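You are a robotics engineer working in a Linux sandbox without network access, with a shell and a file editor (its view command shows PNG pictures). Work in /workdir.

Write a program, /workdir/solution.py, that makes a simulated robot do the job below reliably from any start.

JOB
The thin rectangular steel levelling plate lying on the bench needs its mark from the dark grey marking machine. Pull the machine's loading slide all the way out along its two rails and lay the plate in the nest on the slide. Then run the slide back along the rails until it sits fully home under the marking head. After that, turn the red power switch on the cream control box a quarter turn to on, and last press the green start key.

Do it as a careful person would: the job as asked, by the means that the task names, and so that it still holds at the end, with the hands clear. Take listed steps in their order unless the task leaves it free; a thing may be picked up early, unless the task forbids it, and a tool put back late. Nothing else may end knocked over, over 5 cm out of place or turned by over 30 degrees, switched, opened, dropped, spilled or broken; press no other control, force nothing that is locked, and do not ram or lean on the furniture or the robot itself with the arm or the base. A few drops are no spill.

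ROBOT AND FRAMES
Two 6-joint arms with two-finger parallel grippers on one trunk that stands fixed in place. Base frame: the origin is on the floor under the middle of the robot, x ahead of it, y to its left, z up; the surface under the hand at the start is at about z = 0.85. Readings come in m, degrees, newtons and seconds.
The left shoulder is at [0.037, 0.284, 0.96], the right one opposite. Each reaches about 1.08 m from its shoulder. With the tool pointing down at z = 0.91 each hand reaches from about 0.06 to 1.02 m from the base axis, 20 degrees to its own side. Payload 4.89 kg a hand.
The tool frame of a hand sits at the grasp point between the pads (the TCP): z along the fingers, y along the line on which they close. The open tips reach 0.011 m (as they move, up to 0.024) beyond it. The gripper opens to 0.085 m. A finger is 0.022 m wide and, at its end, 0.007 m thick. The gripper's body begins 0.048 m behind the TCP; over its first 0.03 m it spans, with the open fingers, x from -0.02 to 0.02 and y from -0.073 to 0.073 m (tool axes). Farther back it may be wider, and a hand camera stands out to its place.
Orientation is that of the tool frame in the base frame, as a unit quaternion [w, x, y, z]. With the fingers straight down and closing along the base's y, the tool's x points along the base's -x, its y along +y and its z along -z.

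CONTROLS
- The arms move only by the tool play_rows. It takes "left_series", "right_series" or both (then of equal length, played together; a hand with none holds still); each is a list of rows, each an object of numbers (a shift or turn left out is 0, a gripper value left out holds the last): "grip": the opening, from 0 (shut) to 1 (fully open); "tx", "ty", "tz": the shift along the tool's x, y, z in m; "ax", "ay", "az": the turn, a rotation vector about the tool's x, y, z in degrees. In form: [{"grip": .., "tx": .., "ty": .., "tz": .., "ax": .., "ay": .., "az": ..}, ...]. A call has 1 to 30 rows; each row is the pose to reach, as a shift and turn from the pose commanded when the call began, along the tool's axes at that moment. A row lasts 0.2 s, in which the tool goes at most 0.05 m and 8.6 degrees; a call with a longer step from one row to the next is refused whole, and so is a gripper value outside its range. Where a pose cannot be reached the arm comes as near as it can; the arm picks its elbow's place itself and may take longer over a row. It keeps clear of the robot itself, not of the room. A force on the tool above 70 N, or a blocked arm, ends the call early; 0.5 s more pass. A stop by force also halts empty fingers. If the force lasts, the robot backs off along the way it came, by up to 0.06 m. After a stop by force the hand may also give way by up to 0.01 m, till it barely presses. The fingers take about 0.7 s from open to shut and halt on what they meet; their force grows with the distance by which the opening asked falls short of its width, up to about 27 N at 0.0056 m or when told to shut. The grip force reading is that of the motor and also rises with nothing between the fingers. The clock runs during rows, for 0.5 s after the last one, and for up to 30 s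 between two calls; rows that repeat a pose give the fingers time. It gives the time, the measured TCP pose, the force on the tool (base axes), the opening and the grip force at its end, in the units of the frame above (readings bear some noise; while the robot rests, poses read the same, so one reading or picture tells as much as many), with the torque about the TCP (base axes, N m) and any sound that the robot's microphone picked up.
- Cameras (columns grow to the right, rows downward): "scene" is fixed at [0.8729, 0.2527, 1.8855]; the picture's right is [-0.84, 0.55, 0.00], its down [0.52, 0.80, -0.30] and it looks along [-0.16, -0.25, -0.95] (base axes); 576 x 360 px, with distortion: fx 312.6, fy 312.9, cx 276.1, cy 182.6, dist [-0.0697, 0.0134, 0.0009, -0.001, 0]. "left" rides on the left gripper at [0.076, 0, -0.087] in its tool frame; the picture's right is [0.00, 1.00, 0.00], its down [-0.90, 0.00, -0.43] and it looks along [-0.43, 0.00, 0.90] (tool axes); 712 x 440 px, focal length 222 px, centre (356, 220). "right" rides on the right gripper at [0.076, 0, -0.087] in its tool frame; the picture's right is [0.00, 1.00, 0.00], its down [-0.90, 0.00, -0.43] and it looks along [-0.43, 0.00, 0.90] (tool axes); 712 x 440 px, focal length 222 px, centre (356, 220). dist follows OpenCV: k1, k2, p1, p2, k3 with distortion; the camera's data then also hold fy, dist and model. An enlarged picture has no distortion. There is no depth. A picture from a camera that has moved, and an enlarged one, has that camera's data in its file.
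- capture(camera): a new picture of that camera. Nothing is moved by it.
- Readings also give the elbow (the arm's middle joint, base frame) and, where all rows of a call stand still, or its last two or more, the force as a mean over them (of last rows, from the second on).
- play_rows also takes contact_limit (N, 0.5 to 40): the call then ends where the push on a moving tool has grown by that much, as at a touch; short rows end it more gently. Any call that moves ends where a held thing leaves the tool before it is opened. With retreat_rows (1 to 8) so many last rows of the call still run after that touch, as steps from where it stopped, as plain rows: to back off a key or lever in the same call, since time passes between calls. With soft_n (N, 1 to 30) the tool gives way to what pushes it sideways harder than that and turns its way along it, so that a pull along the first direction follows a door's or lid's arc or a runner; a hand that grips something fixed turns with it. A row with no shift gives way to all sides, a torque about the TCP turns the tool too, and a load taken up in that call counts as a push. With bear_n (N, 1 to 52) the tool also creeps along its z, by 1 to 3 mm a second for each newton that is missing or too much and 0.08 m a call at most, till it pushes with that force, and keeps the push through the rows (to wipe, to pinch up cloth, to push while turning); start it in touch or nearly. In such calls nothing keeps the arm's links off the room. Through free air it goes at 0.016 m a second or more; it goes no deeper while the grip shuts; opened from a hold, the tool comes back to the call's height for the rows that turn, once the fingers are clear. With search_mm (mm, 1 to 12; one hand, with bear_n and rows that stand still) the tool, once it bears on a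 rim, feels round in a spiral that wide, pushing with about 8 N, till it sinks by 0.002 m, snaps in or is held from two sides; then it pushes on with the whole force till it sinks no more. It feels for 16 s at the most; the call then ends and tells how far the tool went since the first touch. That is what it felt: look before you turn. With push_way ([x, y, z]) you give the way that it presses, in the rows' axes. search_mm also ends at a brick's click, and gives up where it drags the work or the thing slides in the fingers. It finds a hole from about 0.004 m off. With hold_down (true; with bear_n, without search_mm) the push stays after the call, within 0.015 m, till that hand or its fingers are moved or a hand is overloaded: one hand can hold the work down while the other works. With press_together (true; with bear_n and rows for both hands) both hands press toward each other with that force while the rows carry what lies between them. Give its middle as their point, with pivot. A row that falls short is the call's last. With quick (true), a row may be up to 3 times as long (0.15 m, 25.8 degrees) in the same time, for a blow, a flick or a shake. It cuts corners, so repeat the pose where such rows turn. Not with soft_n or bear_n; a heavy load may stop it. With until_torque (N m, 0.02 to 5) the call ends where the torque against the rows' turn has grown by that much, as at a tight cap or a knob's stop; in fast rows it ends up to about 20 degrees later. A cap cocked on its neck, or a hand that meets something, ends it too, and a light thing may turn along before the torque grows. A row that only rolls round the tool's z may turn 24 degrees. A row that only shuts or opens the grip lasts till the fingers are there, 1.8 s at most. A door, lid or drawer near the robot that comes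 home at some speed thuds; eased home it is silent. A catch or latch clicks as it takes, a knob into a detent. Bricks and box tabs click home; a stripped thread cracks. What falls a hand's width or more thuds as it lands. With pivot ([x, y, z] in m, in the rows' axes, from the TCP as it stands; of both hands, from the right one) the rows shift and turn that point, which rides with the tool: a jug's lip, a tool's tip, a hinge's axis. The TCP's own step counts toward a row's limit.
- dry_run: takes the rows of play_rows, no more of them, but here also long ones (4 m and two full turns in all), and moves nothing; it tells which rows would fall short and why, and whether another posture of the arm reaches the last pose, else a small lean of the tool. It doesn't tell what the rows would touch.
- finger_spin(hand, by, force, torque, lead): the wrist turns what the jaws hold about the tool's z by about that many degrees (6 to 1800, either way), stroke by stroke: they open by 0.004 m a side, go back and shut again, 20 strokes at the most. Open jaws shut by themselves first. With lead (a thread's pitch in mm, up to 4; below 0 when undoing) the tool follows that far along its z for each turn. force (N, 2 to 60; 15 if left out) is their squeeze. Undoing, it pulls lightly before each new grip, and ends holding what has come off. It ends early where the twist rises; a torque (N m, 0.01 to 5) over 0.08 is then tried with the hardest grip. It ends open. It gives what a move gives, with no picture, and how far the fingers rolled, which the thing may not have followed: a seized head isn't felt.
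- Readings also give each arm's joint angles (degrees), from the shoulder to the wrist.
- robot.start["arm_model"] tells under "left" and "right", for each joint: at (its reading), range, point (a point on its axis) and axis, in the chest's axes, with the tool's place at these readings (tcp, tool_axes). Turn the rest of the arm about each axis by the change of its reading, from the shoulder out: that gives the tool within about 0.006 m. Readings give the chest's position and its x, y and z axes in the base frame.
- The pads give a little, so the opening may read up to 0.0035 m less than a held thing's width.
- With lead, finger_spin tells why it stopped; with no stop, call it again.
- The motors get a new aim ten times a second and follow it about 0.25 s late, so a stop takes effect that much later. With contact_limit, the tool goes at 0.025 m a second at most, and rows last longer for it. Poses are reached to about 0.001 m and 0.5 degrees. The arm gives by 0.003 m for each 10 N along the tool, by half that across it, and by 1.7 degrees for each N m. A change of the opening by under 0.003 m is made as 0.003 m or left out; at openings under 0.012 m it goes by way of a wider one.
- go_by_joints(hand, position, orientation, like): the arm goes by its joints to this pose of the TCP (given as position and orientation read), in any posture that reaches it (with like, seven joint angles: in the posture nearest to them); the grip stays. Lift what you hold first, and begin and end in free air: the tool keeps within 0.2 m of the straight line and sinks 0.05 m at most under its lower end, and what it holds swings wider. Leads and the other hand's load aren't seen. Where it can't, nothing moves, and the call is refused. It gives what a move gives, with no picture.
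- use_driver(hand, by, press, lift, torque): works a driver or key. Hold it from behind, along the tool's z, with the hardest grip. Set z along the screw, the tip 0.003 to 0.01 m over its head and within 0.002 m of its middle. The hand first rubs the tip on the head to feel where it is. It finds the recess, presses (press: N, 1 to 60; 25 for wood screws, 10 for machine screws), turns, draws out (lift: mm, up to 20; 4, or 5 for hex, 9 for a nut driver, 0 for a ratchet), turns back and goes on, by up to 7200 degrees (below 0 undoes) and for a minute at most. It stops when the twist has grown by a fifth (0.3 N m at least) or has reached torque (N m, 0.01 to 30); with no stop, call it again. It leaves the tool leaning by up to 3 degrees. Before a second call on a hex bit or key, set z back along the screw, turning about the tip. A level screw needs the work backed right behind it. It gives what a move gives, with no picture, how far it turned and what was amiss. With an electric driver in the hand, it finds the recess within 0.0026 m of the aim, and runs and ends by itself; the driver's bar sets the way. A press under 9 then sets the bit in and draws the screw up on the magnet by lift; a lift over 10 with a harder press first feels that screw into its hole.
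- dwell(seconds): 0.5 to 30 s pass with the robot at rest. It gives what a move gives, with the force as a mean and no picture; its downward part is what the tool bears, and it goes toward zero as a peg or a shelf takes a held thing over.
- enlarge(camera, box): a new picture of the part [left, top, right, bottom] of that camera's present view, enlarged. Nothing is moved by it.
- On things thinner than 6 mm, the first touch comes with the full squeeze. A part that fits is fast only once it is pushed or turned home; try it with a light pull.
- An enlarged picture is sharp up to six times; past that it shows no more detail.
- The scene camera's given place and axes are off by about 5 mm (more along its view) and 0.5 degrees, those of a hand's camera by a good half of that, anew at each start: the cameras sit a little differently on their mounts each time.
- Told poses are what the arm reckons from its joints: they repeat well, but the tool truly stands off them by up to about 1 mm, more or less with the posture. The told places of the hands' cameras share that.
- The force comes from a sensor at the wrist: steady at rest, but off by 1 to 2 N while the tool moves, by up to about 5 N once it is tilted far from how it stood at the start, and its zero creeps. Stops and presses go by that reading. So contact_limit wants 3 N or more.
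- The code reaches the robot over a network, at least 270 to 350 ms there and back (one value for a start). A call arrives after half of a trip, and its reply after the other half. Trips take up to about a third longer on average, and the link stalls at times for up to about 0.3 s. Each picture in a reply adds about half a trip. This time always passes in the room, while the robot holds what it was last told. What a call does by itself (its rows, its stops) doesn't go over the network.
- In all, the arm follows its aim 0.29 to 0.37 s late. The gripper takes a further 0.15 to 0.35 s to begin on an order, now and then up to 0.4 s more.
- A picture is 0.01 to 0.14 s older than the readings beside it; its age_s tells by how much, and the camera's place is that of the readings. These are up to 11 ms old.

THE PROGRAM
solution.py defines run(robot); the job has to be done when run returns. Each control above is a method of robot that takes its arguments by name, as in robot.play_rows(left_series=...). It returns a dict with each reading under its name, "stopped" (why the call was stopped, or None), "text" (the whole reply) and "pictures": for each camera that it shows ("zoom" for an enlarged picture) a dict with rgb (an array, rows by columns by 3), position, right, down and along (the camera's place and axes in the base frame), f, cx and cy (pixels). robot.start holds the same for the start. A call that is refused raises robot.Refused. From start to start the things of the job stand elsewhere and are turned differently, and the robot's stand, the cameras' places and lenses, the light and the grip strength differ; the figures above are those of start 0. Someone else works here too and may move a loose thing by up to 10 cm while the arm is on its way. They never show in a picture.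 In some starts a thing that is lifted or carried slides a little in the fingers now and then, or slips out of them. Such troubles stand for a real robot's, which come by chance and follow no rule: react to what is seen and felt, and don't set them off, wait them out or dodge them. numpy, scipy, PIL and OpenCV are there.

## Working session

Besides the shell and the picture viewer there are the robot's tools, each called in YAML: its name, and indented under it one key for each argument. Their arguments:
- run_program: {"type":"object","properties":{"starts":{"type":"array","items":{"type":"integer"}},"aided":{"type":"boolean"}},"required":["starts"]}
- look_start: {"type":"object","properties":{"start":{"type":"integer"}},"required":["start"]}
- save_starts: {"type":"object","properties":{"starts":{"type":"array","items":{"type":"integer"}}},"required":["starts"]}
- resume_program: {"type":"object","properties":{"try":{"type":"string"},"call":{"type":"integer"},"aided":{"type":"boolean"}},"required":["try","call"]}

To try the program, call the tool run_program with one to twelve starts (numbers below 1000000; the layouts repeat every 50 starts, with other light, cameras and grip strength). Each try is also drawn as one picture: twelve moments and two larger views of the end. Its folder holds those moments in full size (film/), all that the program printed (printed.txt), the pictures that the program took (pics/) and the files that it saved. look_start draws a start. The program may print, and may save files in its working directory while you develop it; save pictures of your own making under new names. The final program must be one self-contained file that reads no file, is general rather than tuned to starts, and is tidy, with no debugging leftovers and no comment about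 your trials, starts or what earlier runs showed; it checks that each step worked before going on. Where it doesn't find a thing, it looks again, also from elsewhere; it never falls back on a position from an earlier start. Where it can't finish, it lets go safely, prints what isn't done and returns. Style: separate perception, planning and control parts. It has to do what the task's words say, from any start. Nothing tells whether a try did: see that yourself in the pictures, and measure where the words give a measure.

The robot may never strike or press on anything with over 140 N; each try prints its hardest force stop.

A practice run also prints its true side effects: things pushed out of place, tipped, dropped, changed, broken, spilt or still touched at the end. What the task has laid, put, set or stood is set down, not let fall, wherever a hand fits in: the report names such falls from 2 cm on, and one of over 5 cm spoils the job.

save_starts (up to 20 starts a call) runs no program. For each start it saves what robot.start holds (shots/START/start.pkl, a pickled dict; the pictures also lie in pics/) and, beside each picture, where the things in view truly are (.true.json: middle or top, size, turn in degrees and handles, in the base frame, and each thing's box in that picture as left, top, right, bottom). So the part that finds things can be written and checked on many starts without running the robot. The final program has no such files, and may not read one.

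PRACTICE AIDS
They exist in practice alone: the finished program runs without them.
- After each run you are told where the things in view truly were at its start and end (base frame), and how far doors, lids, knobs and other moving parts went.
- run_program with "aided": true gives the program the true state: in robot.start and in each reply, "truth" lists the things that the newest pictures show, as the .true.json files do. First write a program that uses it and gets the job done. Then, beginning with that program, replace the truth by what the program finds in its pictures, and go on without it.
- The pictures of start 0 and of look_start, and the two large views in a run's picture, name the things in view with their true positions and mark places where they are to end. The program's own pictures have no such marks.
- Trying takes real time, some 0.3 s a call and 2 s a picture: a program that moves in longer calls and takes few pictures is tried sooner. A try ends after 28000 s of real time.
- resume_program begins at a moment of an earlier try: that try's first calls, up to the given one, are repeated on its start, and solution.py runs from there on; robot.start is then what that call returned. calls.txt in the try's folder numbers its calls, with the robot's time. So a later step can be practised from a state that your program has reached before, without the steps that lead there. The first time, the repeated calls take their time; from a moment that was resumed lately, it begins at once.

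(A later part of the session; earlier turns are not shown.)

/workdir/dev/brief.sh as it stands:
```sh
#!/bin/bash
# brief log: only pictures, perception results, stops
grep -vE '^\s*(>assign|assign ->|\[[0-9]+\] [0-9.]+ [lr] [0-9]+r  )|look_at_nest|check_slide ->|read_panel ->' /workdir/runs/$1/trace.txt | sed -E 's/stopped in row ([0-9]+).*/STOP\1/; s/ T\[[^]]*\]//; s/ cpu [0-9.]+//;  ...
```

```bash
cd /workdir; cat src/d_control.py
```

```text
# ======================================================================================
# Control
# ======================================================================================

FAST, STEADY, SLOW, CREEP = 0.035, 0.018, 0.006, 0.002  # metres a row
ROW_KEYS = ("tx", "ty", "tz", "ax", "ay", "az")
PUSH_FORCES = (10, 20, 30, 40)


class Hand:
    """One arm with its gripper and its camera."""

    def __init__(self, robot, side):
        self.robot, self.side, self.arm = robot, side, Arm(side)
        self.bias = np.zeros(3)  # between the tool's readings and the camera's
        self.read(robot.start)
        self.camera = View(robot.start["pictures"][side])
        self.mount = np.linalg.inv(self.pose) @ self.camera.told
        self.correction = None
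        self.rest = pointing(self.arm.mirror * (0.42, 0.38, 1.22), 180)

    def read(self, reply):
        w, x, y, z = reply[f"{self.side}_orientation"]
        self.pose = make_pose(reply[f"{self.side}_position"] + self.bias,
                              Rotation.from_quat([x, y, z, w]).as_matrix())
        self.width = reply[f"{self.side}_grip_width"]
        self.stopped = reply["stopped"]
        self.clicked = "click" in "".join(reply["text"].split("heard:")[1:])

    def play(self, rows, **options):
        self.read(self.robot.play_rows(**{f"{self.side}_series": rows}, **options))

    def follow(self, poses, **options):
        """Pass through the poses. Tells whether the last one was played without a stop."""
        for part in np.array_split(poses, (len(poses) + 23) // 24):
            rows = [dict(zip(ROW_KEYS, twist_between(self.pose, pose).tolist())) for pose in part]
            self.play(rows, **options)
            if self.stopped:
                return False
        return True

    def move(self, goal, stride=STEADY, **options):
        return self.follow(straight(self.pose, goal, stride)[1:], **options)

    def reach(self, goal, stride=STEADY):
        """Go straight to a pose in free air."""
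        if not self.move(goal, stride) or distance(self.pose, goal) > 0.006:
            raise Failure(f"the {self.side} arm did not reach its aim: {self.stopped}")

    def settle_on(self, goal):
        """Go to a pose near by as exactly as the joints allow, unless the arm is stopped."""
        for _ in range(4):
            if not self.move(goal, SLOW):
                return
            error = twist_between(self.pose, goal)
            if abs(error[1]) < 0.0003 and np.linalg.norm(error[:3]) < 0.001:
                return

    def touches(self, goal, force):
        """Creep towards a pose. Tells whether something was met on the way."""
        return not self.move(goal, CREEP, contact_limit=force)

    def set_opening(self, width):
        if abs(width - self.width) > 0.001:
            self.play([{"grip": float(np.clip(width / FULL_OPENING, 0, 1))}])

    def holds(self, width, tolerance):
        return abs(self.width - width) < tolerance

    def look(self, points=None):
        """A picture of the hand's camera, enlarged to the points if there are any."""
        correction = np.eye(4) if self.correction is None else self.correction
        if points is None:
            picture = self.robot.capture(camera=self.side)["pictures"][self.side]
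        else:
            box = self.camera.box_around(points, self.pose @ self.mount @ correction)
            picture = self.robot.enlarge(camera=self.side, box=box)["pictures"]["zoom"]
        view = View(picture, correction)
        change = place_of(view.told) - place_of(self.pose @ self.mount)
        self.bias = self.bias + change
        self.pose = shift(*change) @ self.pose
        return view


class Job:
    """The steps of the job. One hand works at a time, and the other one rests."""

    def __init__(self, robot):
        self.robot = robot
        self.hands = [Hand(robot, "left"), Hand(robot, "right")]
        self.room = None
        self.slide_out = False
        self.plate = None  # where the plate was last seen or felt
        self.panel = self.key = None

    # ---- moving about

    @property
    def hand(self):
        return self.hands[0]

    def planner(self, hand=None, room=None):
        hand = hand or self.hand
        return Planner(hand.arm, room or self.room, hand.pose)

    def go(self, goal, opening=FULL_OPENING):
        """Take the working hand through free air to a pose, and open it as asked."""
        hand = self.hand
        if opening < hand.width:
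            hand.set_opening(opening)
        legs = self.planner().route(goal, hand.width, FAST)
        if legs is None:
            raise Failure(f"no free way for the {hand.side} arm")
        for leg in legs:
            if not hand.follow(leg[1:]):
                raise Failure(f"the {hand.side} arm was stopped: {hand.stopped}")
        if effort(hand.pose, goal) > 0.008:
            hand.reach(goal)
        hand.set_opening(opening)

    def assign(self, plan, *arguments):
        """The stroke that a planner's method finds for a hand, which then works; or None."""
        for hand in self.hands:
            stroke = plan(self.planner(hand), *arguments)
            if stroke:
                if hand is not self.hand:
                    self.go(self.hand.rest)
                    self.hands.reverse()
                if hand.correction is None:
                    self.calibrate()
                return stroke
        return None

    def begin(self, purpose, plan, *arguments):
        """Assign a stroke and go to its first pose."""
        stroke = self.assign(plan, *arguments)
        if stroke is None:
            raise Failure(f"neither arm has room to {purpose}")
        self.go(stroke.poses[0], stroke.opening)
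        return stroke

    def take_viewpoint(self, frame, azimuths, leans, standoff):
        """Bring a hand's camera to look at the origin of a frame. Tells whether one could."""
        stroke = self.assign(Planner.viewpoint, frame, azimuths, leans, standoff)
        if stroke:
            self.go(stroke.poses[0])
        return stroke is not None

    def calibrate(self):
        """Measure the mount of the working hand's camera, with bare bench behind the fingers."""
        hand = self.hand
        for y in (0.12, -0.05, 0.28, -0.2):
            spot = self.room.machine @ shift(0.3, y)
            stroke = self.planner().viewpoint(spot, (90, -90), (0, 20), 0.13)
            if stroke:
                self.go(stroke.poses[0])
                hand.correction = calibrate_mount(hand.look(around(hand.pose, 0.03, 0.06, 0.03)),
                                                  hand.mount)
                if hand.correction is not None:
                    return
        hand.correction = np.eye(4)

    # ---- finding things

    def scene_view(self, points=None, wide=None):
        if points is None:
            return View(self.robot.capture(camera="scene")["pictures"]["scene"])
        reply = self.robot.enlarge(camera="scene", box=wide.box_around(points))
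        return View(reply["pictures"]["zoom"])

    def nest_from_afar(self):
        """The rough pose of the nest, by the scene camera or else by one of the hands."""
        wide = self.scene_view()
        for guess in nest_candidates(wide):
            near = self.scene_view(around(guess, 0.09, 0.09), wide)
            nest = locate_nest(near, guess, (0.01, 0.01), enough=0.4)
            if nest is not None:
                return nest, wide
        for hand in self.hands:
            hand.reach(hand.rest @ turn(Y, -35), FAST)
            wide = hand.look()
            for guess in nest_candidates(wide):
                near = hand.look(around(guess, 0.09, 0.09))
                nest = locate_nest(near, guess, (0.02, 0.02), enough=0.55)
                if nest is not None:
                    return nest, wide
            hand.reach(hand.rest, FAST)
        raise Failure("the marking machine is not to be seen")

    def nest_views(self, margin):
        """Views of the nest from near by, one side after the other."""
        if self.room.travel < SLIDE_TRAVEL / 2:
            sides, leans, standoff = ((0,), (20,), (-20,)), (40, 50), 0.18
        else:
            sides, leans, standoff = ((90, -90), (0,), (45, -45)), (0, 15, 30), 0.08
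        nest = self.room.nest
        for azimuths in sides:
            if self.take_viewpoint(nest, azimuths, leans, standoff):
                yield self.hand.look(around(nest, 0.04 + margin, 0.07 + margin))
                yield self.hand.look()

    def find_nest(self, margin):
        """The nest near where it should be, or else anywhere along the rails; and its view."""
        half_size = (margin, margin)
        for view in self.nest_views(margin):
            nest = locate_nest(view, self.room.nest, half_size)
            if nest is not None:
                return nest, view
            half_size = (SLIDE_TRAVEL, margin)
        raise Failure("the nest is not to be seen")

    def refine_nest(self, view):
        """The nest of the resting slide as a view shows it, though the plate may hide a part."""
        nest = locate_nest(view, self.room.nest, (0.003, 0.003), enough=0.35)
        return self.room.nest if nest is None else levelled(nest, place_of(nest)[2])

    def check_slide(self):
        """Look where the slide stands."""
        nest, view = self.find_nest(0.015)
        travel = transform(np.linalg.inv(self.room.machine), place_of(nest))[0]
        self.room = self.room.with_slide_at(travel)
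        return nest, view

    def plate_from_afar(self, view):
        bench = self.room.machine @ shift(0.25, -0.15, PLATE_THICKNESS)
        return locate_plate(view, bench, (0.2, 0.56), 0.0025, hole=0)

    def places_to_look(self):
        """Where the plate was, then where the scene camera sees it, then all along the bench."""
        if self.plate is not None:
            yield self.plate
        self.go(self.hand.rest)
        glimpse = self.plate_from_afar(self.scene_view())
        if glimpse is not None:
            yield glimpse
        if not self.slide_out:
            for x, y in product((0.3, 0.2), (-0.15, -0.42, 0.1, 0.3)):
                yield self.room.machine @ shift(x, y)

    def note_posts(self, view, spot):
        """Replace what is known of the electrodes near a spot by what a view shows."""
        middle = transform(np.linalg.inv(self.room.machine), place_of(spot))[:2]
        seen = [post for post in locate_posts(view, self.room.machine)
                if np.linalg.norm(post - middle) < 0.25]
        kept = [post for post in self.room.posts
                if all(np.linalg.norm(post - other) > 0.04 for other in seen)]
        self.room = Room(self.room.machine, self.room.travel, seen + kept)

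    def find_plate(self):
        """The pose of the plate's upper face on the bench, or None."""
        for spot in self.places_to_look():
            spot = shift(*place_of(spot)[:2], BENCH_HEIGHT + PLATE_THICKNESS)
            if not self.take_viewpoint(spot, range(0, 360, 30), (0, 15, 30, 45), 0.18):
                continue
            view = self.hand.look()
            self.note_posts(view, spot)
            plate = locate_plate(view, spot, (0.2, 0.2), 0.0015)
            if plate is not None:
                self.plate = levelled(plate, place_of(spot)[2])
                return self.plate
        return None

    def confirm(self, plate):
        """The plate as the working hand sees it now, if it still lies there; else None."""
        return confirm_plate(self.hand.look(around(plate, 0.075, 0.05)), plate)

    def find_plate_on_slide(self):
        """The pose of the plate on the drawn slide, or None; and the nest in the same picture."""
        for view in islice(self.nest_views(0.015), 4):
            nest = self.refine_nest(view)
            plate = locate_plate_on_slide(view, nest)
            if plate is not None:
                return levelled(plate, place_of(plate)[2]), nest
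        return None, self.room.nest

    def read_panel(self):
        """The panel's pose, the switch's angle, the key's place, and whether the power is on."""
        guess = self.room.machine @ PANEL_IN_MACHINE
        middle = guess @ shift(0, 0.07, 0.005)
        for azimuths, standoff in (((0,), 0.09), ((12, -12), 0.11), ((0,), 0.15)):
            if not self.take_viewpoint(middle, azimuths, (45, 55), standoff):
                continue
            view = self.hand.look(around(guess @ shift(0, 0.06, 0.02), 0, 0.115, 0.065))
            panel = locate_panel(view, guess)
            if panel is None:
                continue
            key = locate_key(view, panel)
            angle = switch_angle(self.hand.look(around(panel, WING_TOP, 0.02, 0.02)), panel)
            if key is not None and angle is not None:
                return panel, angle, key, display_is_lit(view, panel)
        raise Failure("the controls are not to be seen")

    # ---- the slide

    def move_slide(self, travel):
        """Take the slide by its handle to one end of the rails. Tells whether it got there."""
        stroke = self.begin("work the slide", Planner.move_slide, travel)
        hand, (above, first, last, _) = self.hand, stroke.poses
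        way = self.room.machine[:3, 0] * np.sign(travel - self.room.travel)
        hand.reach(first @ shift(z=-0.022))
        arrived = False
        if not hand.touches(first, 10):
            hand.set_opening(0)
            if hand.holds(0.012, 0.005):
                last = shift(*place_of(hand.pose) - place_of(first)) @ last
                arrived = self.run_to_stop(last, way, catch=travel == 0)
                moved_by = (place_of(hand.pose) - place_of(last)) @ self.room.machine[:3, 0]
                self.room = self.room.with_slide_at(travel + moved_by)
            hand.set_opening(HANDLE_OPENING)
        hand.reach(hand.pose @ shift(z=-0.05))
        return arrived

    def run_to_stop(self, end, way, catch):
        """Move the held slide to near its stop, then feel for it, pushing harder as needed."""
        hand = self.hand
        if distance(hand.pose, end) > 0.012 and not hand.move(shift(*-0.01 * way) @ end, 0.012):
            return False
        short = np.inf
        for force in PUSH_FORCES:
            hand.touches(shift(*(0.004 + force * 0.0003) * way) @ end, force)
            before, short = short, (place_of(end) - place_of(hand.pose)) @ way
            if hand.clicked if catch else short < 0.005 and before - short < 0.001:
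                break
        return short < 0.005

    def pull_slide_out(self):
        for _ in range(3):
            arrived = self.move_slide(SLIDE_TRAVEL)
            self.check_slide()
            if arrived and self.room.travel > SLIDE_TRAVEL - 0.005:
                self.slide_out = True
                return
        raise Failure("the slide does not come all the way out")

    def push_slide_home(self):
        """Gives the nest under the head and the view of it."""
        self.slide_out = False
        for _ in range(3):
            arrived = self.move_slide(0)
            nest, view = self.check_slide()
            if arrived and self.room.travel < 0.003:
                return nest, view
        raise Failure("the slide does not go home")

    # ---- the plate

    def slide_plate(self, stroke):
        """Press on the plate and take it along. Gives the motion that it should have made."""
        hand, (above, first, last, _) = self.hand, stroke.poses
        self.go(above, stroke.opening)
        hand.reach(raised(first, 0.01))
        if hand.touches(raised(first, -0.006), 4):
            down = (hand.pose[:3, :3].T @ -Z).tolist()
            goal = raised(last, place_of(hand.pose)[2] - place_of(first)[2])
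            hand.move(goal, 0.008, bear_n=5, push_way=down)
        motion = levelled(hand.pose @ np.linalg.inv(first), 0)
        hand.reach(raised(hand.pose, PICK_HOVER))
        return motion

    def pick_plate(self, plate, stroke):
        """Take hold of the plate. Gives its pose in the tool frame, or None."""
        hand = self.hand
        self.go(stroke.poses[0], stroke.opening)
        seen = self.confirm(plate)
        if seen is None:
            return None
        seen = levelled(seen, place_of(plate)[2])
        grasp = seen @ np.linalg.inv(plate) @ stroke.poses[1]
        descent = stroke._replace(poses=[hand.pose, raised(grasp, 0.02), grasp])
        if not self.planner().allows(descent, gap=0):
            return None

        # The open fingers feel for the ground, and then leave room for their swing as they shut.
        swing = tip_reach(PLATE_WIDTH) - tip_reach(stroke.opening)
        hand.reach(raised(grasp, 0.02))
        hand.reach(raised(grasp, 0.007))
        touched = hand.touches(raised(grasp, -swing - 0.002), 4)
        level = place_of(hand.pose)[2] + swing + 0.0003 - place_of(grasp)[2] if touched else 0
        if level < 0.0025:
            hand.move(raised(grasp, level), CREEP)
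            hand.set_opening(0)
            if hand.holds(PLATE_WIDTH, 0.004) and self.confirm(seen) is not None:
                return np.linalg.inv(grasp) @ seen
            hand.set_opening(stroke.opening)
        hand.reach(raised(hand.pose, PICK_HOVER))
        return None

    def carry_plate(self, hold):
        """Bring the held plate over the nest. Tells whether it is still held."""
        hand, way = self.hand, self.planner().carry(hold)
        if way is None:
            raise Failure("no free way for the plate")
        path = np.concatenate([straight(*pair, STEADY)[1:] for pair in pairwise(way)])
        if hand.move(way[0]) and hand.follow(path):
            return hand.holds(PLATE_WIDTH, 0.005)
        self.set_down()
        return False

    def set_down(self):
        """If the plate is in the fingers, lower it on to what lies under it and let go."""
        hand = self.hand
        if hand.holds(PLATE_WIDTH, 0.004):
            hand.touches(raised(hand.pose, -0.09), 4)
            hand.set_opening(RELEASE_OPENING)

    def lay_plate(self, hold):
        """Line the held plate up with the nest in one picture, set it down and let go."""
        hand = self.hand
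        view = hand.look(around(self.room.nest, 0.05, 0.075, 0.01))
        plate = locate_held_plate(view, hand.pose @ hold)
        plate = hand.pose @ hold if plate is None else plate
        seat = min(both_ways(seat_in(self.refine_nest(view))), key=lambda face: effort(face, plate))
        hand.settle_on(raised(seat @ np.linalg.inv(plate) @ hand.pose, 0.004))
        self.set_down()

    def make_room(self, plate):
        """Drag the plate clear if it lies where it can't be picked. Tells whether it did lie so."""
        drawn = self.room if self.slide_out else self.room.with_slide_at(SLIDE_TRAVEL)
        pickers = [self.planner(hand, drawn) for hand in self.hands]
        if any(picker.pick(plate) for picker in pickers):
            return False
        for picker in pickers:
            if stroke := self.assign(Planner.drag_clear, plate, picker):
                self.plate = self.slide_plate(stroke) @ plate
                return True
        if not self.slide_out:
            raise Failure("the plate lies where the fingers can't get at it")
        self.push_slide_home()
        return True

    def transfer_plate(self, plate):
        """Take the plate from the bench to the nest. Tells whether it got on to the slide."""
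        stroke = self.assign(Planner.pick, plate)
        hold = self.pick_plate(plate, stroke) if stroke else None
        if hold is None:
            return False
        if self.carry_plate(hold):
            self.lay_plate(hold)
        self.plate = self.hand.pose @ hold
        self.hand.reach(raised(self.hand.pose, PICK_HOVER))
        return distance(self.plate, self.room.nest) < 0.11 and not is_on_bench(self.plate)

    def seat_plate(self):
        """Look at the plate on the slide and nudge it into its seat. Tells whether it is there."""
        for nudges_left in (5, 4, 3, 2, 1, 0):
            plate, nest = self.find_plate_on_slide()
            if plate is None:
                return False
            if is_seated(plate, nest, 0 if nudges_left > 2 else 0.0012):
                return True
            stroke = self.assign(Planner.shove, plate, nearest_seat(plate, nest))
            if not stroke or not nudges_left:
                raise Failure("the plate does not settle in the nest")
            self.slide_plate(stroke)
            self.check_slide()

    # ---- the steps

    def survey(self):
        for hand in self.hands:
            rise = max(place_of(hand.rest)[2] - place_of(hand.pose)[2], 0)
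            hand.reach(raised(hand.pose, rise), FAST)
            hand.reach(hand.rest, FAST)
        nest, wide = self.nest_from_afar()
        machine = levelled(nest, BENCH_HEIGHT)
        self.room = Room(machine, 0.0, locate_posts(wide, machine))
        self.plate = self.plate_from_afar(wide)
        nest, _ = self.find_nest(0.03)
        self.room = Room(levelled(nest, BENCH_HEIGHT), 0.0, self.room.posts)

    def load_plate(self):
        for _ in range(10):
            plate = self.find_plate()
            if plate is None:
                if not self.slide_out:
                    raise Failure("the plate is not to be seen")
                if self.seat_plate():
                    return
                self.push_slide_home()
            elif not self.make_room(plate):
                if not self.slide_out:
                    self.pull_slide_out()
                if self.transfer_plate(plate) and self.seat_plate():
                    return
        raise Failure("the plate does not get into the nest")

    def run_in(self):
        """Run the slide home; if the plate isn't then seen in its seat, have a closer look."""
        nest, view = self.push_slide_home()
        if not nest_is_loaded(view, nest):
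            self.pull_slide_out()
            if not self.seat_plate():
                self.load_plate()
            self.push_slide_home()

    def switch_on(self):
        for turns_left in (3, 2, 1, 0):
            panel, angle, self.key, lit = self.read_panel()
            if lit and angle > SWITCH_ON - 8:
                self.panel = panel
                return
            if not turns_left:
                raise Failure("the switch does not turn to on")
            stroke = self.begin("turn the switch", Planner.turn_switch, panel, angle)
            hand, arc = self.hand, stroke.poses[1:-1]
            outward = panel[:3, 0]
            hand.reach(shift(*0.02 * outward) @ arc[0])
            if not hand.touches(arc[0], 8):
                hand.set_opening(0)
                if hand.holds(0.014, 0.01):
                    hand.follow(np.array(arc[1:]), until_torque=1.0)
                hand.set_opening(SWITCH_OPENING + 0.004)
            hand.reach(shift(*0.04 * outward) @ hand.pose)

    def press_start(self):
        stroke = self.begin("press the key", Planner.press_key, self.panel, self.key)
        hand, (away, before, pressed) = self.hand, stroke.poses
        inward = -self.panel[:3, 0]
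        hand.reach(before)
        for force in PUSH_FORCES:
            hand.touches(shift(*(0.003 + force * 0.0003) * inward) @ pressed, force)
            clicked = hand.clicked
            hand.reach(before)
            if clicked:
                hand.reach(away)
                return
        raise Failure("the start key does not click")

    def let_go(self):
        """After a failure: set down what the hand holds, open it and draw it back."""
        hand = self.hand
        self.set_down()
        hand.set_opening(hand.width + 0.008)
        hand.touches(hand.pose @ shift(z=-0.04), 15)

    def withdraw(self):
        if self.room is not None:
            self.go(self.hand.rest)


def run(robot):
    job = Job(robot)
    steps = [("find the marking machine", job.survey),
             ("pull the slide out and lay the plate in the nest", job.load_plate),
             ("run the slide home", job.run_in),
             ("turn the power switch on", job.switch_on),
             ("press the start key", job.press_start),
             ("draw the hands back", job.withdraw)]
    troubles = (Failure, robot.Refused, ValueError)
    for number, (_, step) in enumerate(steps):
        try:
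            step()
        except troubles as trouble:
            print(f"Stopped, because {trouble}.")
            print("Not done:", "; ".join(name for name, _ in steps[number:]))
            try:
                job.let_go()
                job.withdraw()
            except troubles as further_trouble:
                print(f"The hand stays where it is, because {further_trouble}.")
            return
    print("The plate is loaded, the power is on and the start key has been pressed.")
```

```bash
cd /workdir; ls runs/019_start67; cat runs/019_start67/printed.txt | head -80
```

```text
calls.txt
film
film.png
pics
printed.txt
solution.py
trace.txt
calibrate find_plate pull_slide_out pick_plate find_plate pick_plate carry_plate find_plate pick_plate carry_plate find_plate pick_plate find_plate pick_plate carry_plate find_plate pick_plate carry_plate lay_plate seat_plate push_slide_home read_panel read_panel
The plate is loaded, the power is on and the start key has been pressed.
```

```bash
cd /workdir; dev/brief.sh 019_start67 | head -150
```

```text
>survey t=0
[5] capture scene TRUE plate [0.571, 0.087, 0.851] yaw 146.0 tilt 0 slide 0.0
[6] enlarge scene TRUE plate [0.571, 0.087, 0.851] yaw 146.0 tilt 0 slide 0.0
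locate_nest -> [870.5 -72.3 899.7][135.4   0.    0. ] W[870.5 -72.3 899.7] h135.4
nest support [0.71, 0.41, 0.28, 0.31, 0.31]
locate_posts -> ()
support [[1.0, 1.0, 1.0, 1.0, 1.0], [0.8, 1.0, 1.0, 1.0, 0.25]]
locate_plate -> [326.1 103.6   2.9][10.8 -0.   0. ] W[565.5  82.8 852.9] h146.2
>calibrate t=7.9
[8] enlarge left TRUE plate [0.571, 0.087, 0.851] yaw 146.0 tilt 0 slide 0.0
calib [1.33, 3.17, 0.71, -0.05, -0.04, -0.18]
[10] enlarge left TRUE plate [0.571, 0.087, 0.851] yaw 146.0 tilt 0 slide 0.0
locate_nest -> [-4.2 -3.8 51.6][-0.6  0.   0. ] W[876.1 -72.5 901.6] h134.8
nest support [0.98, 0.55, 0.91, 0.21, 0.24]
>load_plate t=20.5
>find_plate t=20.5
[12] capture left TRUE plate [0.571, 0.087, 0.851] yaw 146.0 tilt 0 slide 0.0
locate_posts -> ()
support [[1.0, 1.0, 1.0, 1.0, 1.0], [0.44, 0.28, 0.75, 0.83, 0.4]]
locate_plate -> [326.8 106.1   3.3][10.9  0.   0. ] W[570.5  84.6 853.3] h145.7
find_plate -> [326.8 106.1   3. ][10.9  0.   0. ] W[570.5  84.6 853. ] h145.7
>make_room t=24.2
make_room -> False
>pull_slide_out t=24.2
>move_slide t=24.2
[16] 36.2 l 11r {'contact_limit': 10} [86.  -0.1 61.4][-90.2   0.1 -28.1] w0.024 F[1.3, 0.3, -0.7]  
>run_to_stop t=37.9
[19] 44.5 l 9r {'contact_limit': 10} [255.4  -0.3  61.6][-90.   -0.1 -28.1] w0.0117 F[3.8, -1.0, 1.1]  STOP9
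[20] 46.5 l 6r {'contact_limit': 20} [255.4  -0.3  61.6][-89.8   0.  -28.2] w0.0117 F[2.2, -1.8, 0.2]  STOP6
run_to_stop -> True
move_slide -> True
>check_slide t=50.4
[25] enlarge left TRUE plate [0.571, 0.087, 0.851] yaw 146.0 tilt 0 slide 0.17
locate_nest -> [169.9   0.9  51. ][-0. -0. -0.] W[755.8  47.5 901. ] h134.8
nest support [1.0, 0.39, 0.44, 0.36, 0.33]
>transfer_plate t=54.8
>pick_plate t=54.8
[29] enlarge left TRUE plate [0.571, 0.087, 0.851] yaw 146.0 tilt 0 slide 0.17
confirm support [1.0, 1.0, 1.0, 1.0]
confirm_plate -> [327.  105.6   3. ][10.9  0.   0. ] W[570.8  85.1 853. ] h145.7
[32] 69.9 l 7r {'contact_limit': 4} [327.4 105.3  16. ][10.6  0.3  0.2] w0.0699 F[0.4, 0.0, 0.9]  STOP7
transfer_plate -> False
>find_plate t=78.3
[39] capture left TRUE plate [0.582, 0.102, 0.851] yaw 146.0 tilt 0 slide 0.17
locate_posts -> ([ 288. -352.], [  60. -667.])
support [[1.0, 1.0, 1.0, 1.0, 1.0], [1.0, 0.64, 1.0, 0.08, 0.25]]
locate_plate -> [329.9  87.1   3.2][10.9  0.  -0. ] W[581.9 100.1 853.2] h145.7
find_plate -> [329.9  87.1   3. ][10.9  0.   0. ] W[581.9 100.1 853. ] h145.7
>make_room t=81.8
make_room -> False
>transfer_plate t=81.8
>pick_plate t=81.8
[42] enlarge left TRUE plate [0.582, 0.102, 0.851] yaw 146.0 tilt 0 slide 0.17
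confirm support [1.0, 1.0, 1.0, 1.0]
confirm_plate -> [330.   87.    3.2][11.  0. -0.] W[581.9 100.3 853.2] h145.8
[45] 92.2 l 7r {'contact_limit': 4} [330.3  86.6  15.9][11.   0.1  0.1] w0.0699 F[-0.5, 0.1, 0.3]  STOP7
[48] enlarge left TRUE plate [0.581, 0.102, 0.852] yaw 146.0 tilt 0 slide 0.17
confirm support [1.0, 1.0, 1.0, 1.0]
confirm_plate -> [330.3  87.4   2.9][10.9  0.1  0. ] W[581.3 100.2 852.9] h145.7
pick_plate -> [ 668.8  570.5 -831.9][-134.8   -0.  -180. ] W[-0.   0.  18.1] h-0.0
>carry_plate t=96.5
>set_down t=100.5
carry_plate -> False
transfer_plate -> False
>find_plate t=102.2
[54] capture left TRUE plate [0.588, 0.09, 0.851] yaw 153.0 tilt 0 slide 0.17
locate_posts -> ([ 288. -352.], [  60. -673.])
support [[1.0, 1.0, 1.0, 1.0, 1.0], [0.88, 0.76, 1.0, 0.33, 0.2]]
locate_plate -> [316.5  91.8   3.1][17.7  0.  -0. ] W[588.   87.3 853.1] h152.5
find_plate -> [316.5  91.8   3. ][17.7  0.   0. ] W[588.   87.3 853. ] h152.5
>make_room t=106.2
make_room -> False
>transfer_plate t=106.2
>pick_plate t=106.2
[57] enlarge left TRUE plate [0.588, 0.09, 0.851] yaw 153.0 tilt 0 slide 0.17
confirm support [1.0, 1.0, 1.0, 1.0]
confirm_plate -> [317.2  91.5   2.9][17.8  0.   0. ] W[587.7  88.1 852.9] h152.6
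[60] 116.6 l 7r {'contact_limit': 4} [318.   91.1  16. ][18.   0.   0.1] w0.0699 F[-0.8, 0.1, 0.4]  STOP7
[63] enlarge left TRUE plate [0.588, 0.09, 0.852] yaw 153.0 tilt 0 slide 0.17
confirm support [0.98, 1.0, 1.0, 1.0]
confirm_plate -> [317.4  91.5   3.2][17.7  0.1 -0. ] W[587.5  88.2 853.2] h152.5
pick_plate -> [ 668.8  570.5 -831.9][-134.8   -0.  -180. ] W[ 0.   0.  18.1] h0.0
>carry_plate t=120.5
>set_down t=123.4
carry_plate -> False
transfer_plate -> False
>find_plate t=125.1
[69] capture left TRUE plate [0.587, 0.09, 0.851] yaw 152.0 tilt 0 slide 0.17
locate_posts -> ([ 288. -352.], [  60. -670.])
support [[1.0, 1.0, 1.0, 1.0, 1.0], [1.0, 0.84, 1.0, 0.08, 0.55]]
locate_plate -> [317.3  92.5   3.3][17.  0.  0.] W[586.9  87.5 853.3] h151.8
find_plate -> [317.3  92.5   3. ][17.  0.  0.] W[586.9  87.5 853. ] h151.8
>make_room t=129.0
make_room -> False
>transfer_plate t=129.0
>pick_plate t=129.0
[72] enlarge left TRUE plate [0.641, 0.104, 0.851] yaw 152.0 tilt 0 slide 0.17
confirm support [0.0, 0.08, 0.24, 0.16]
confirm_plate -> None
transfer_plate -> False
>find_plate t=133.2
[75] capture left TRUE plate [0.641, 0.104, 0.851] yaw 152.0 tilt 0 slide 0.17
locate_posts -> ([ 288. -352.], [  60. -670.])
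support [[1.0, 1.0, 1.0, 1.0, 1.0], [1.0, 0.88, 1.0, 0.08, 0.45]]
locate_plate -> [289.7  43.9   3.2][16.6  0.  -0. ] W[640.9 102.1 853.2] h151.4
find_plate -> [289.7  43.9   3. ][16.6  0.   0. ] W[640.9 102.1 853. ] h151.4
>make_room t=137.3
make_room -> False
>transfer_plate t=137.3
>pick_plate t=137.3
[78] enlarge left TRUE plate [0.641, 0.104, 0.851] yaw 152.0 tilt 0 slide 0.17
confirm support [1.0, 1.0, 1.0, 1.0]
confirm_plate -> [289.6  43.2   2.7][16.6 -0.   0. ] W[641.4 102.5 852.7] h151.4
[81] 147.8 l 7r {'contact_limit': 4} [289.9  42.7  16. ][16.2  0.4  0. ] w0.0708 F[-1.7, -0.5, 2.4]  
[84] enlarge left TRUE plate [0.641, 0.105, 0.852] yaw 152.0 tilt 0 slide 0.17
confirm support [1.0, 0.98, 1.0, 1.0]
confirm_plate -> [290.2  42.9   2.9][16.7  0.1 -0. ] W[641.2 103.2 852.9] h151.5
pick_plate -> [ 668.8  570.5 -831.9][-134.8   -0.  -180. ] W[ 0.  -0.  18.1] h0.0
>carry_plate t=152.1
>set_down t=155.0
carry_plate -> False
transfer_plate -> False
>find_plate t=156.7
[90] capture left TRUE plate [0.642, 0.105, 0.851] yaw 151.0 tilt 0 slide 0.17
locate_posts -> ([ 288. -352.], [  60. -670.])
support [[1.0, 1.0, 1.0, 1.0, 1.0], [1.0, 1.0, 0.92, 0.33, 0.35]]
locate_plate -> [289.8  42.5   3.2][16.5  0.  -0. ] W[641.8 103.1 853.2] h151.3
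find_plate -> [289.8  42.5   3. ][16.5  0.   0. ] W[641.8 103.1 853. ] h151.3
>make_room t=160.8
make_room -> False
>transfer_plate t=160.8
>pick_plate t=160.8
[93] enlarge left TRUE plate [0.642, 0.105, 0.851] yaw 151.0 tilt 0 slide 0.17
confirm support [1.0, 1.0, 1.0, 1.0]
confirm_plate -> [289.6  42.2   2.9][16.3 -0.   0. ] W[642.1 103.2 852.9] h151.2
[96] 171.2 l 7r {'contact_limit': 4} [290.4  41.7  16. ][16.2 -0.1  0.1] w0.0699 F[-1.1, 0.5, 2.7]  
[99] enlarge left TRUE plate [0.641, 0.104, 0.852] yaw 151.0 tilt 0 slide 0.17
confirm support [1.0, 1.0, 1.0, 1.0]
confirm_plate -> [290.6  43.5   2.9][15.9  0.1  0. ] W[640.5 103.  852.9] h150.7
pick_plate -> [ 668.8  570.5 -831.9][-134.8   -0.  -180. ] W[ 0.  -0.  18.1] h0.0
>carry_plate t=175.3
carry_plate -> True
>lay_plate t=188.8
[103] enlarge left TRUE plate [0.754, 0.052, 0.916] yaw -135.0 tilt 1 slide 0.17
support [[1.0, 1.0, 1.0, 1.0, 0.75], [1.0, 1.0, 1.0, 1.0, 0.75]]
locate_held_plate -> [174.2  -0.4  67.5][90.1 -0.9 -0.3] W[753.6  51.3 917.5] h-135.1
locate_nest -> [170.2  -0.3  50.9][-0.2 -0.   0. ] W[756.4  48.5 900.9] h134.6
nest support [0.44]
>set_down t=191.0
[105] 192.9 l 23r {'contact_limit': 4} [172.3  -0.5  74. ][90.   0.6  0.1] w0.0501 F[0.4, 0.6, 0.3]  STOP5
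```

```bash
cd /workdir; grep -nE '^\s*\[(2[6-9]|3[0-9]|4[0-9]|5[0-3]|5[89]|6[0-8]|79|8[0-9]|9[4-9]|10[0-2])\]' runs/019_start67/trace.txt | cut -c1-330
```

```text
55:      [26] 57.1 l 1r  [170.6  -1.  130.1][-89.6  -0.    0.1] w0.0699 F[-0.3, 0.0, -0.7] T[0.03, -0.05, -0.02]  
56:      [27] 58.7 l 2r  [188.4   7.6 177.2][-89.6  -0.    0.1] w0.0699 F[0.2, -0.2, -0.5] T[0.04, 0.04, -0.02]  
57:      [28] 63.9 l 21r  [327.4 104.9  70.4][10.8  0.3  0. ] w0.0699 F[-0.1, 0.2, -0.5] T[-0.03, 0.0, 0.01]  
58:      [29] enlarge left TRUE plate [0.571, 0.087, 0.851] yaw 146.0 tilt 0 slide 0.17
61:      [30] 66.0 l 2r  [328.4 105.9  41.2][10.8 -0.2  0.1] w0.0699 F[0.0, 0.2, 0.0] T[-0.03, -0.01, 0.01]  
62:      [31] 67.2 l 1r  [327.3 105.3  28.3][11.2 -0.3 -0. ] w0.0699 F[-0.1, 0.0, -0.3] T[-0.01, -0.01, 0.0]  
63:      [32] 69.9 l 7r {'contact_limit': 4} [327.4 105.3  16. ][10.6  0.3  0.2] w0.0699 F[0.4, 0.0, 0.9] T[0.02, 0.04, 0.01]  stopped in row 7 (left hand): the force on the tool changed by as much as was asked; the commanded pose now li
64:      [33] 71.5 l 3r  [327.4 105.4  21.3][11.2 -0.3 -0. ] w0.0699 F[-0.4, 0.2, -0.8] T[-0.01, -0.04, -0.01]  
65:      [34] 73.9 l 1r  [326.8 105.4  26.6][11.2  0.3 -0.1] w0.0 F[-1.5, -1.1, 10.3] T[-0.05, 0.07, -0.01]  
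66:      [35] 76.6 l 1r  [326.8 105.4  26.7][11.2  0.1 -0.1] w0.0699 F[-0.2, -0.2, -0.5] T[0.03, -0.01, -0.02]  
67:      [36] 78.3 l 3r  [328.  105.1  71.2][11.2  0.1 -0.1] w0.0699 F[-0.6, 0.2, -1.0] T[-0.01, -0.08, -0.03]  
70:    [37] 80.2 l 4r  [327.1 105.7 183. ][15.1  0.1 -0.3] w0.0699 F[-0.2, -0.2, -0.3] T[0.03, -0.03, -0.02]  
71:    [38] 81.8 l 1r  [327.1 105.7 182.9][15.1  0.  -0.4] w0.0852 F[-0.5, -0.2, -0.3] T[0.02, -0.07, -0.02]  
72:    [39] capture left TRUE plate [0.582, 0.102, 0.851] yaw 146.0 tilt 0 slide 0.17
81:      [40] 84.4 l 1r  [327.1 105.7 182.8][15.1  0.  -0.4] w0.0699 F[-0.8, -0.1, -0.6] T[0.0, -0.12, -0.02]  
82:      [41] 86.3 l 4r  [330.4  87.7  71.1][11.  -0.3  0.6] w0.0699 F[-0.3, -0.1, -0.5] T[0.01, -0.05, -0.01]  
83:      [42] enlarge left TRUE plate [0.582, 0.102, 0.851] yaw 146.0 tilt 0 slide 0.17
86:      [43] 88.3 l 2r  [330.8  86.4  40.7][11.   0.3 -0.3] w0.0699 F[-0.6, -0.1, 0.5] T[0.02, -0.09, -0.01]  
87:      [44] 89.6 l 1r  [329.9  86.2  28. ][11.  -0.2  0.1] w0.0699 F[-0.4, 0.0, -0.3] T[0.01, -0.07, -0.01]  
88:      [45] 92.2 l 7r {'contact_limit': 4} [330.3  86.6  15.9][11.   0.1  0.1] w0.0699 F[-0.5, 0.1, 0.3] T[-0.01, -0.1, -0.02]  stopped in row 7 (left hand): the force on the tool changed by as much as was asked; the commanded pose now li
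89:      [46] 93.9 l 3r  [330.4  87.   21. ][11.   0.1  0.1] w0.0699 F[-0.5, 0.1, -0.3] T[-0.03, -0.07, -0.01]  
90:      [47] 96.5 l 1r  [330.4  87.   21. ][11.   0.1  0.1] w0.0501 F[-0.6, -0.1, -0.3] T[0.02, -0.05, -0.03]  
91:      [48] enlarge left TRUE plate [0.581, 0.102, 0.852] yaw 146.0 tilt 0 slide 0.17
96:      [49] 98.4 l 1r  [330.4  86.9  35.7][11.   0.1  0.1] w0.0501 F[-0.8, 0.3, -1.4] T[-0.04, -0.11, -0.04]  
97:      [50] 100.5 l 21r  [299.2  97.5  36. ][26.8 -0.1 -0.1] w0.0132 F[-0.6, 0.4, -0.6] T[-0.06, -0.08, 0.0]  stopped in row 7 (left hand): the held thing left the tool; the commanded pose is now the measured one
100:    [51] 102.2 l 3r  [299.1  97.5  85.7][26.7  0.  -0. ] w0.0 F[-0.6, 0.1, -0.9] T[-0.01, -0.09, -0.03]  
103:    [52] 104.0 l 4r  [299.7  97.8 183.3][15.4 -0.1 -0.2] w0.0 F[-0.4, 0.0, -0.5] T[0.02, -0.05, -0.02]  
104:    [53] 106.2 l 1r  [299.8  97.8 183.4][15.4 -0.2 -0.2] w0.0849 F[-0.4, -0.3, -0.4] T[0.05, -0.06, -0.02]  
119:      [58] 112.7 l 2r  [317.2  91.2  41.4][17.5  0.   0.1] w0.0699 F[-0.4, 0.5, -0.6] T[-0.08, -0.06, 0.01]  
120:      [59] 114.0 l 1r  [317.3  91.1  28.2][18.   0.   0.1] w0.0699 F[-0.1, 0.0, 0.0] T[0.0, -0.01, 0.01]  
121:      [60] 116.6 l 7r {'contact_limit': 4} [318.   91.1  16. ][18.   0.   0.1] w0.0699 F[-0.8, 0.1, 0.4] T[0.02, -0.1, 0.01]  stopped in row 7 (left hand): the force on the tool changed by as much as was asked; the commanded pose now li
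122:      [61] 118.2 l 3r  [317.3  91.3  21.1][17.5  0.3 -0.4] w0.0699 F[-0.2, 0.3, -0.6] T[-0.03, -0.03, -0.01]  
123:      [62] 120.5 l 1r  [317.3  91.3  21.2][17.5  0.3 -0.4] w0.0501 F[-0.5, 0.0, -0.2] T[0.06, 0.02, -0.01]  
124:      [63] enlarge left TRUE plate [0.588, 0.09, 0.852] yaw 153.0 tilt 0 slide 0.17
129:      [64] 122.4 l 1r  [317.6  91.3  36.2][17.5  0.3 -0.4] w0.0501 F[0.1, 0.0, -0.3] T[0.01, 0.02, -0.01]  
130:      [65] 123.4 l 20r  [315.7  91.3  36.5][18.   0.3 -0.4] w0.0 F[-0.4, 0.1, -1.2] T[-0.02, -0.04, -0.02]  stopped in row 1 (left hand): the held thing left the tool; the commanded pose is now the measured one
133:    [66] 125.1 l 3r  [315.7  91.3  86.3][18.   0.3 -0.4] w0.0 F[-0.7, 0.2, -1.0] T[-0.02, -0.09, -0.03]  
136:    [67] 126.9 l 4r  [315.2  91.6 183.3][15.1 -0.1  0. ] w0.0 F[-0.4, -0.3, -0.7] T[0.05, -0.05, -0.02]  
137:    [68] 129.0 l 1r  [315.4  91.3 183. ][15.1 -0.1  0. ] w0.0852 F[-0.6, -0.2, -0.9] T[0.04, -0.08, -0.02]  
170:      [79] 144.2 l 2r  [290.2  42.9  41.4][16.5 -0.1 -0.2] w0.0705 F[-0.3, 0.4, 0.0] T[-0.07, -0.04, 0.0]  
171:      [80] 145.4 l 1r  [290.4  43.1  27.9][17.  -0.1  0.3] w0.0705 F[-0.5, 0.1, 0.4] T[-0.01, -0.08, -0.01]  
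172:      [81] 147.8 l 7r {'contact_limit': 4} [289.9  42.7  16. ][16.2  0.4  0. ] w0.0708 F[-1.7, -0.5, 2.4] T[-0.13, 0.05, -0.01]  
173:      [82] 149.5 l 3r  [291.3  42.4  18.7][16.8 -0.3 -0.1] w0.0705 F[-0.4, 0.7, -0.7] T[-0.09, -0.05, -0.02]  
174:      [83] 152.1 l 1r  [290.8  42.3  20.6][16.8  0.   0.1] w0.0501 F[-0.8, 0.3, 3.5] T[-0.02, -0.1, -0.04]  
175:      [84] enlarge left TRUE plate [0.641, 0.105, 0.852] yaw 152.0 tilt 0 slide 0.17
180:      [85] 153.9 l 1r  [290.9  42.7  34.2][16.8 -0.1  0.1] w0.0501 F[-0.6, -0.3, -1.2] T[0.05, -0.08, -0.02]  
181:      [86] 155.0 l 24r  [291.   42.8  34.6][17.5 -0.1  0.1] w0.0 F[-0.4, -0.4, -1.0] T[0.06, -0.04, -0.02]  stopped in row 1 (left hand): the held thing left the tool; the commanded pose is now the measured one
184:    [87] 156.7 l 3r  [291.1  42.7  84.8][17.5 -0.1  0.1] w0.0 F[-0.5, 0.2, -0.6] T[-0.03, -0.08, -0.03]  
187:    [88] 158.6 l 4r  [291.2  43.4 182.3][15.5  0.   0.1] w0.0 F[-0.4, 0.0, -0.7] T[-0.01, -0.05, -0.03]  
188:    [89] 160.8 l 1r  [291.3  43.4 182.7][15.2  0.   0.1] w0.0849 F[-0.2, 0.2, -0.5] T[-0.03, -0.04, -0.02]  
203:      [94] 167.3 l 2r  [290.2  42.7  41.7][16.7 -0.1  0.1] w0.0699 F[-0.9, 0.4, -0.4] T[-0.06, -0.14, 0.0]  
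204:      [95] 168.7 l 1r  [290.5  42.7  27.9][16.2 -0.2  0.1] w0.0699 F[-0.2, 0.1, -0.1] T[-0.01, -0.04, 0.01]  
205:      [96] 171.2 l 7r {'contact_limit': 4} [290.4  41.7  16. ][16.2 -0.1  0.1] w0.0699 F[-1.1, 0.5, 2.7] T[-0.04, -0.07, 0.01]  
206:      [97] 172.8 l 3r  [290.4  42.7  20.7][16.2  0.5 -0.3] w0.0699 F[-0.4, -0.1, -0.6] T[-0.01, -0.06, -0.01]  
207:      [98] 175.3 l 1r  [290.7  42.9  20.9][16.2  0.5 -0.3] w0.0501 F[0.2, -0.6, 1.6] T[0.06, 0.05, -0.01]  
208:      [99] enlarge left TRUE plate [0.641, 0.104, 0.852] yaw 151.0 tilt 0 slide 0.17
213:      [100] 177.3 l 1r  [290.9  43.3  34.7][16.2  0.5 -0.3] w0.0501 F[-0.2, -0.1, -2.0] T[0.01, -0.02, -0.02]  
214:      [101] 183.1 l 24r  [307.3 125.3  36.5][79.4  0.1  0. ] w0.0501 F[0.0, 0.3, -1.8] T[-0.04, 0.0, -0.03]  
215:      [102] 188.8 l 23r  [173.9  -0.6  85.9][90.4 -0.2 -0.3] w0.0501 F[-0.3, -0.1, -2.1] T[0.01, -0.06, 0.0]  
```

View /workdir/runs/019_start67/film.png

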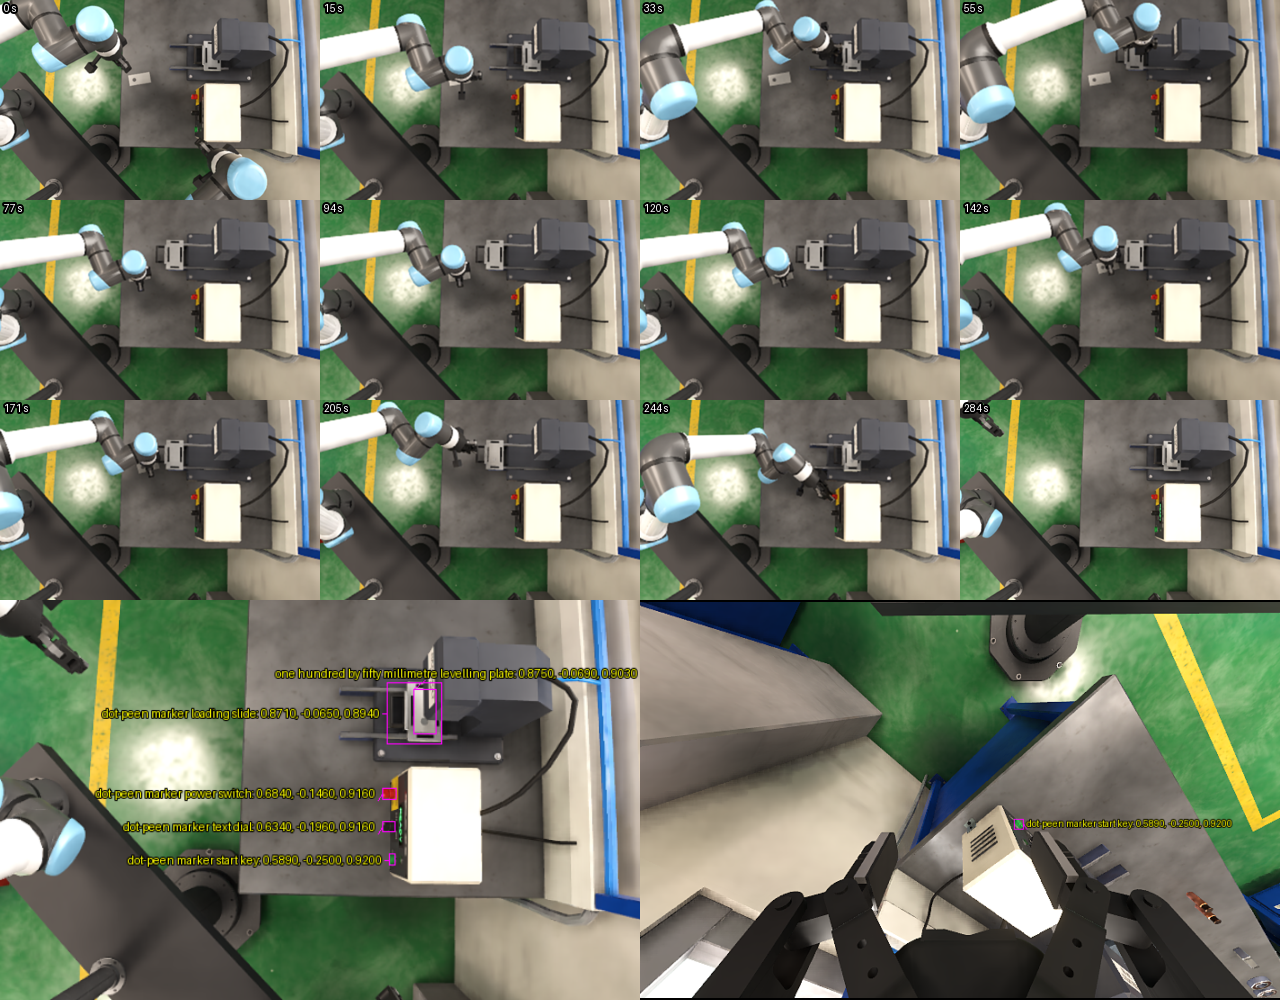

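```bash
cd /workdir; for d in runs/0{0[5-9],1[0-9]}_start*; do f=$d/trace.txt; [ -f $f ] || continue; n=$(grep -c '>pick_plate' $f); c=$(grep -c '>carry_plate' $f); s=$(grep -c 'left the tool' $f); echo "$(basename $d) picks $n carries $c left $s $(grep 'left the tool' $f | sed -E 's/.*\[([0-9]+)\] ([0-9.]+) . ([0-9]+)r +\[([^]]*)\].*stopped in row ([0-9]+).*/(\3r row\5 at \4)/' | tr -s ' ' | tr '\n' ' ')"; done | awk '$3!=1 || $7!=0'; echo; ls -d runs/0*_start* | wc -l
```

```text
012_start6 picks 3 carries 3 left 2 (16r row10 at 168.3 -121.5 87.1) (13r row8 at 168.2 -103.7 86.6) 
015_start14 picks 1 carries 1 left 1 (21r row21 at 171.2 17.5 86.5) 
015_start16 picks 2 carries 1 left 0 
015_start18 picks 2 carries 1 left 0 
015_start20 picks 2 carries 1 left 0 
015_start21 picks 2 carries 1 left 0 
015_start22 picks 2 carries 1 left 0 
016_start26 picks 2 carries 0 left 1 (1r row1 at 365.7 -260.1 26.8) 
016_start29 picks 1 carries 0 left 1 (3r row3 at 171.3 -86.3 87.3) 
017_start25 picks 2 carries 1 left 0 
017_start26 picks 2 carries 1 left 0 
017_start27 picks 2 carries 1 left 0 
017_start28 picks 2 carries 1 left 0 
017_start29 picks 3 carries 2 left 2 (20r row20 at 170.4 -139.6 86.3) (15r row5 at 169.4 -141. 46.2) 
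019_start67 picks 6 carries 4 left 3 (21r row7 at 299.2 97.5 36. ) (20r row1 at 315.7 91.3 36.5) (24r row1 at 291. 42.8 34.6) 
019_start74 picks 2 carries 1 left 0 
019_start76 picks 2 carries 1 left 0 

60
```

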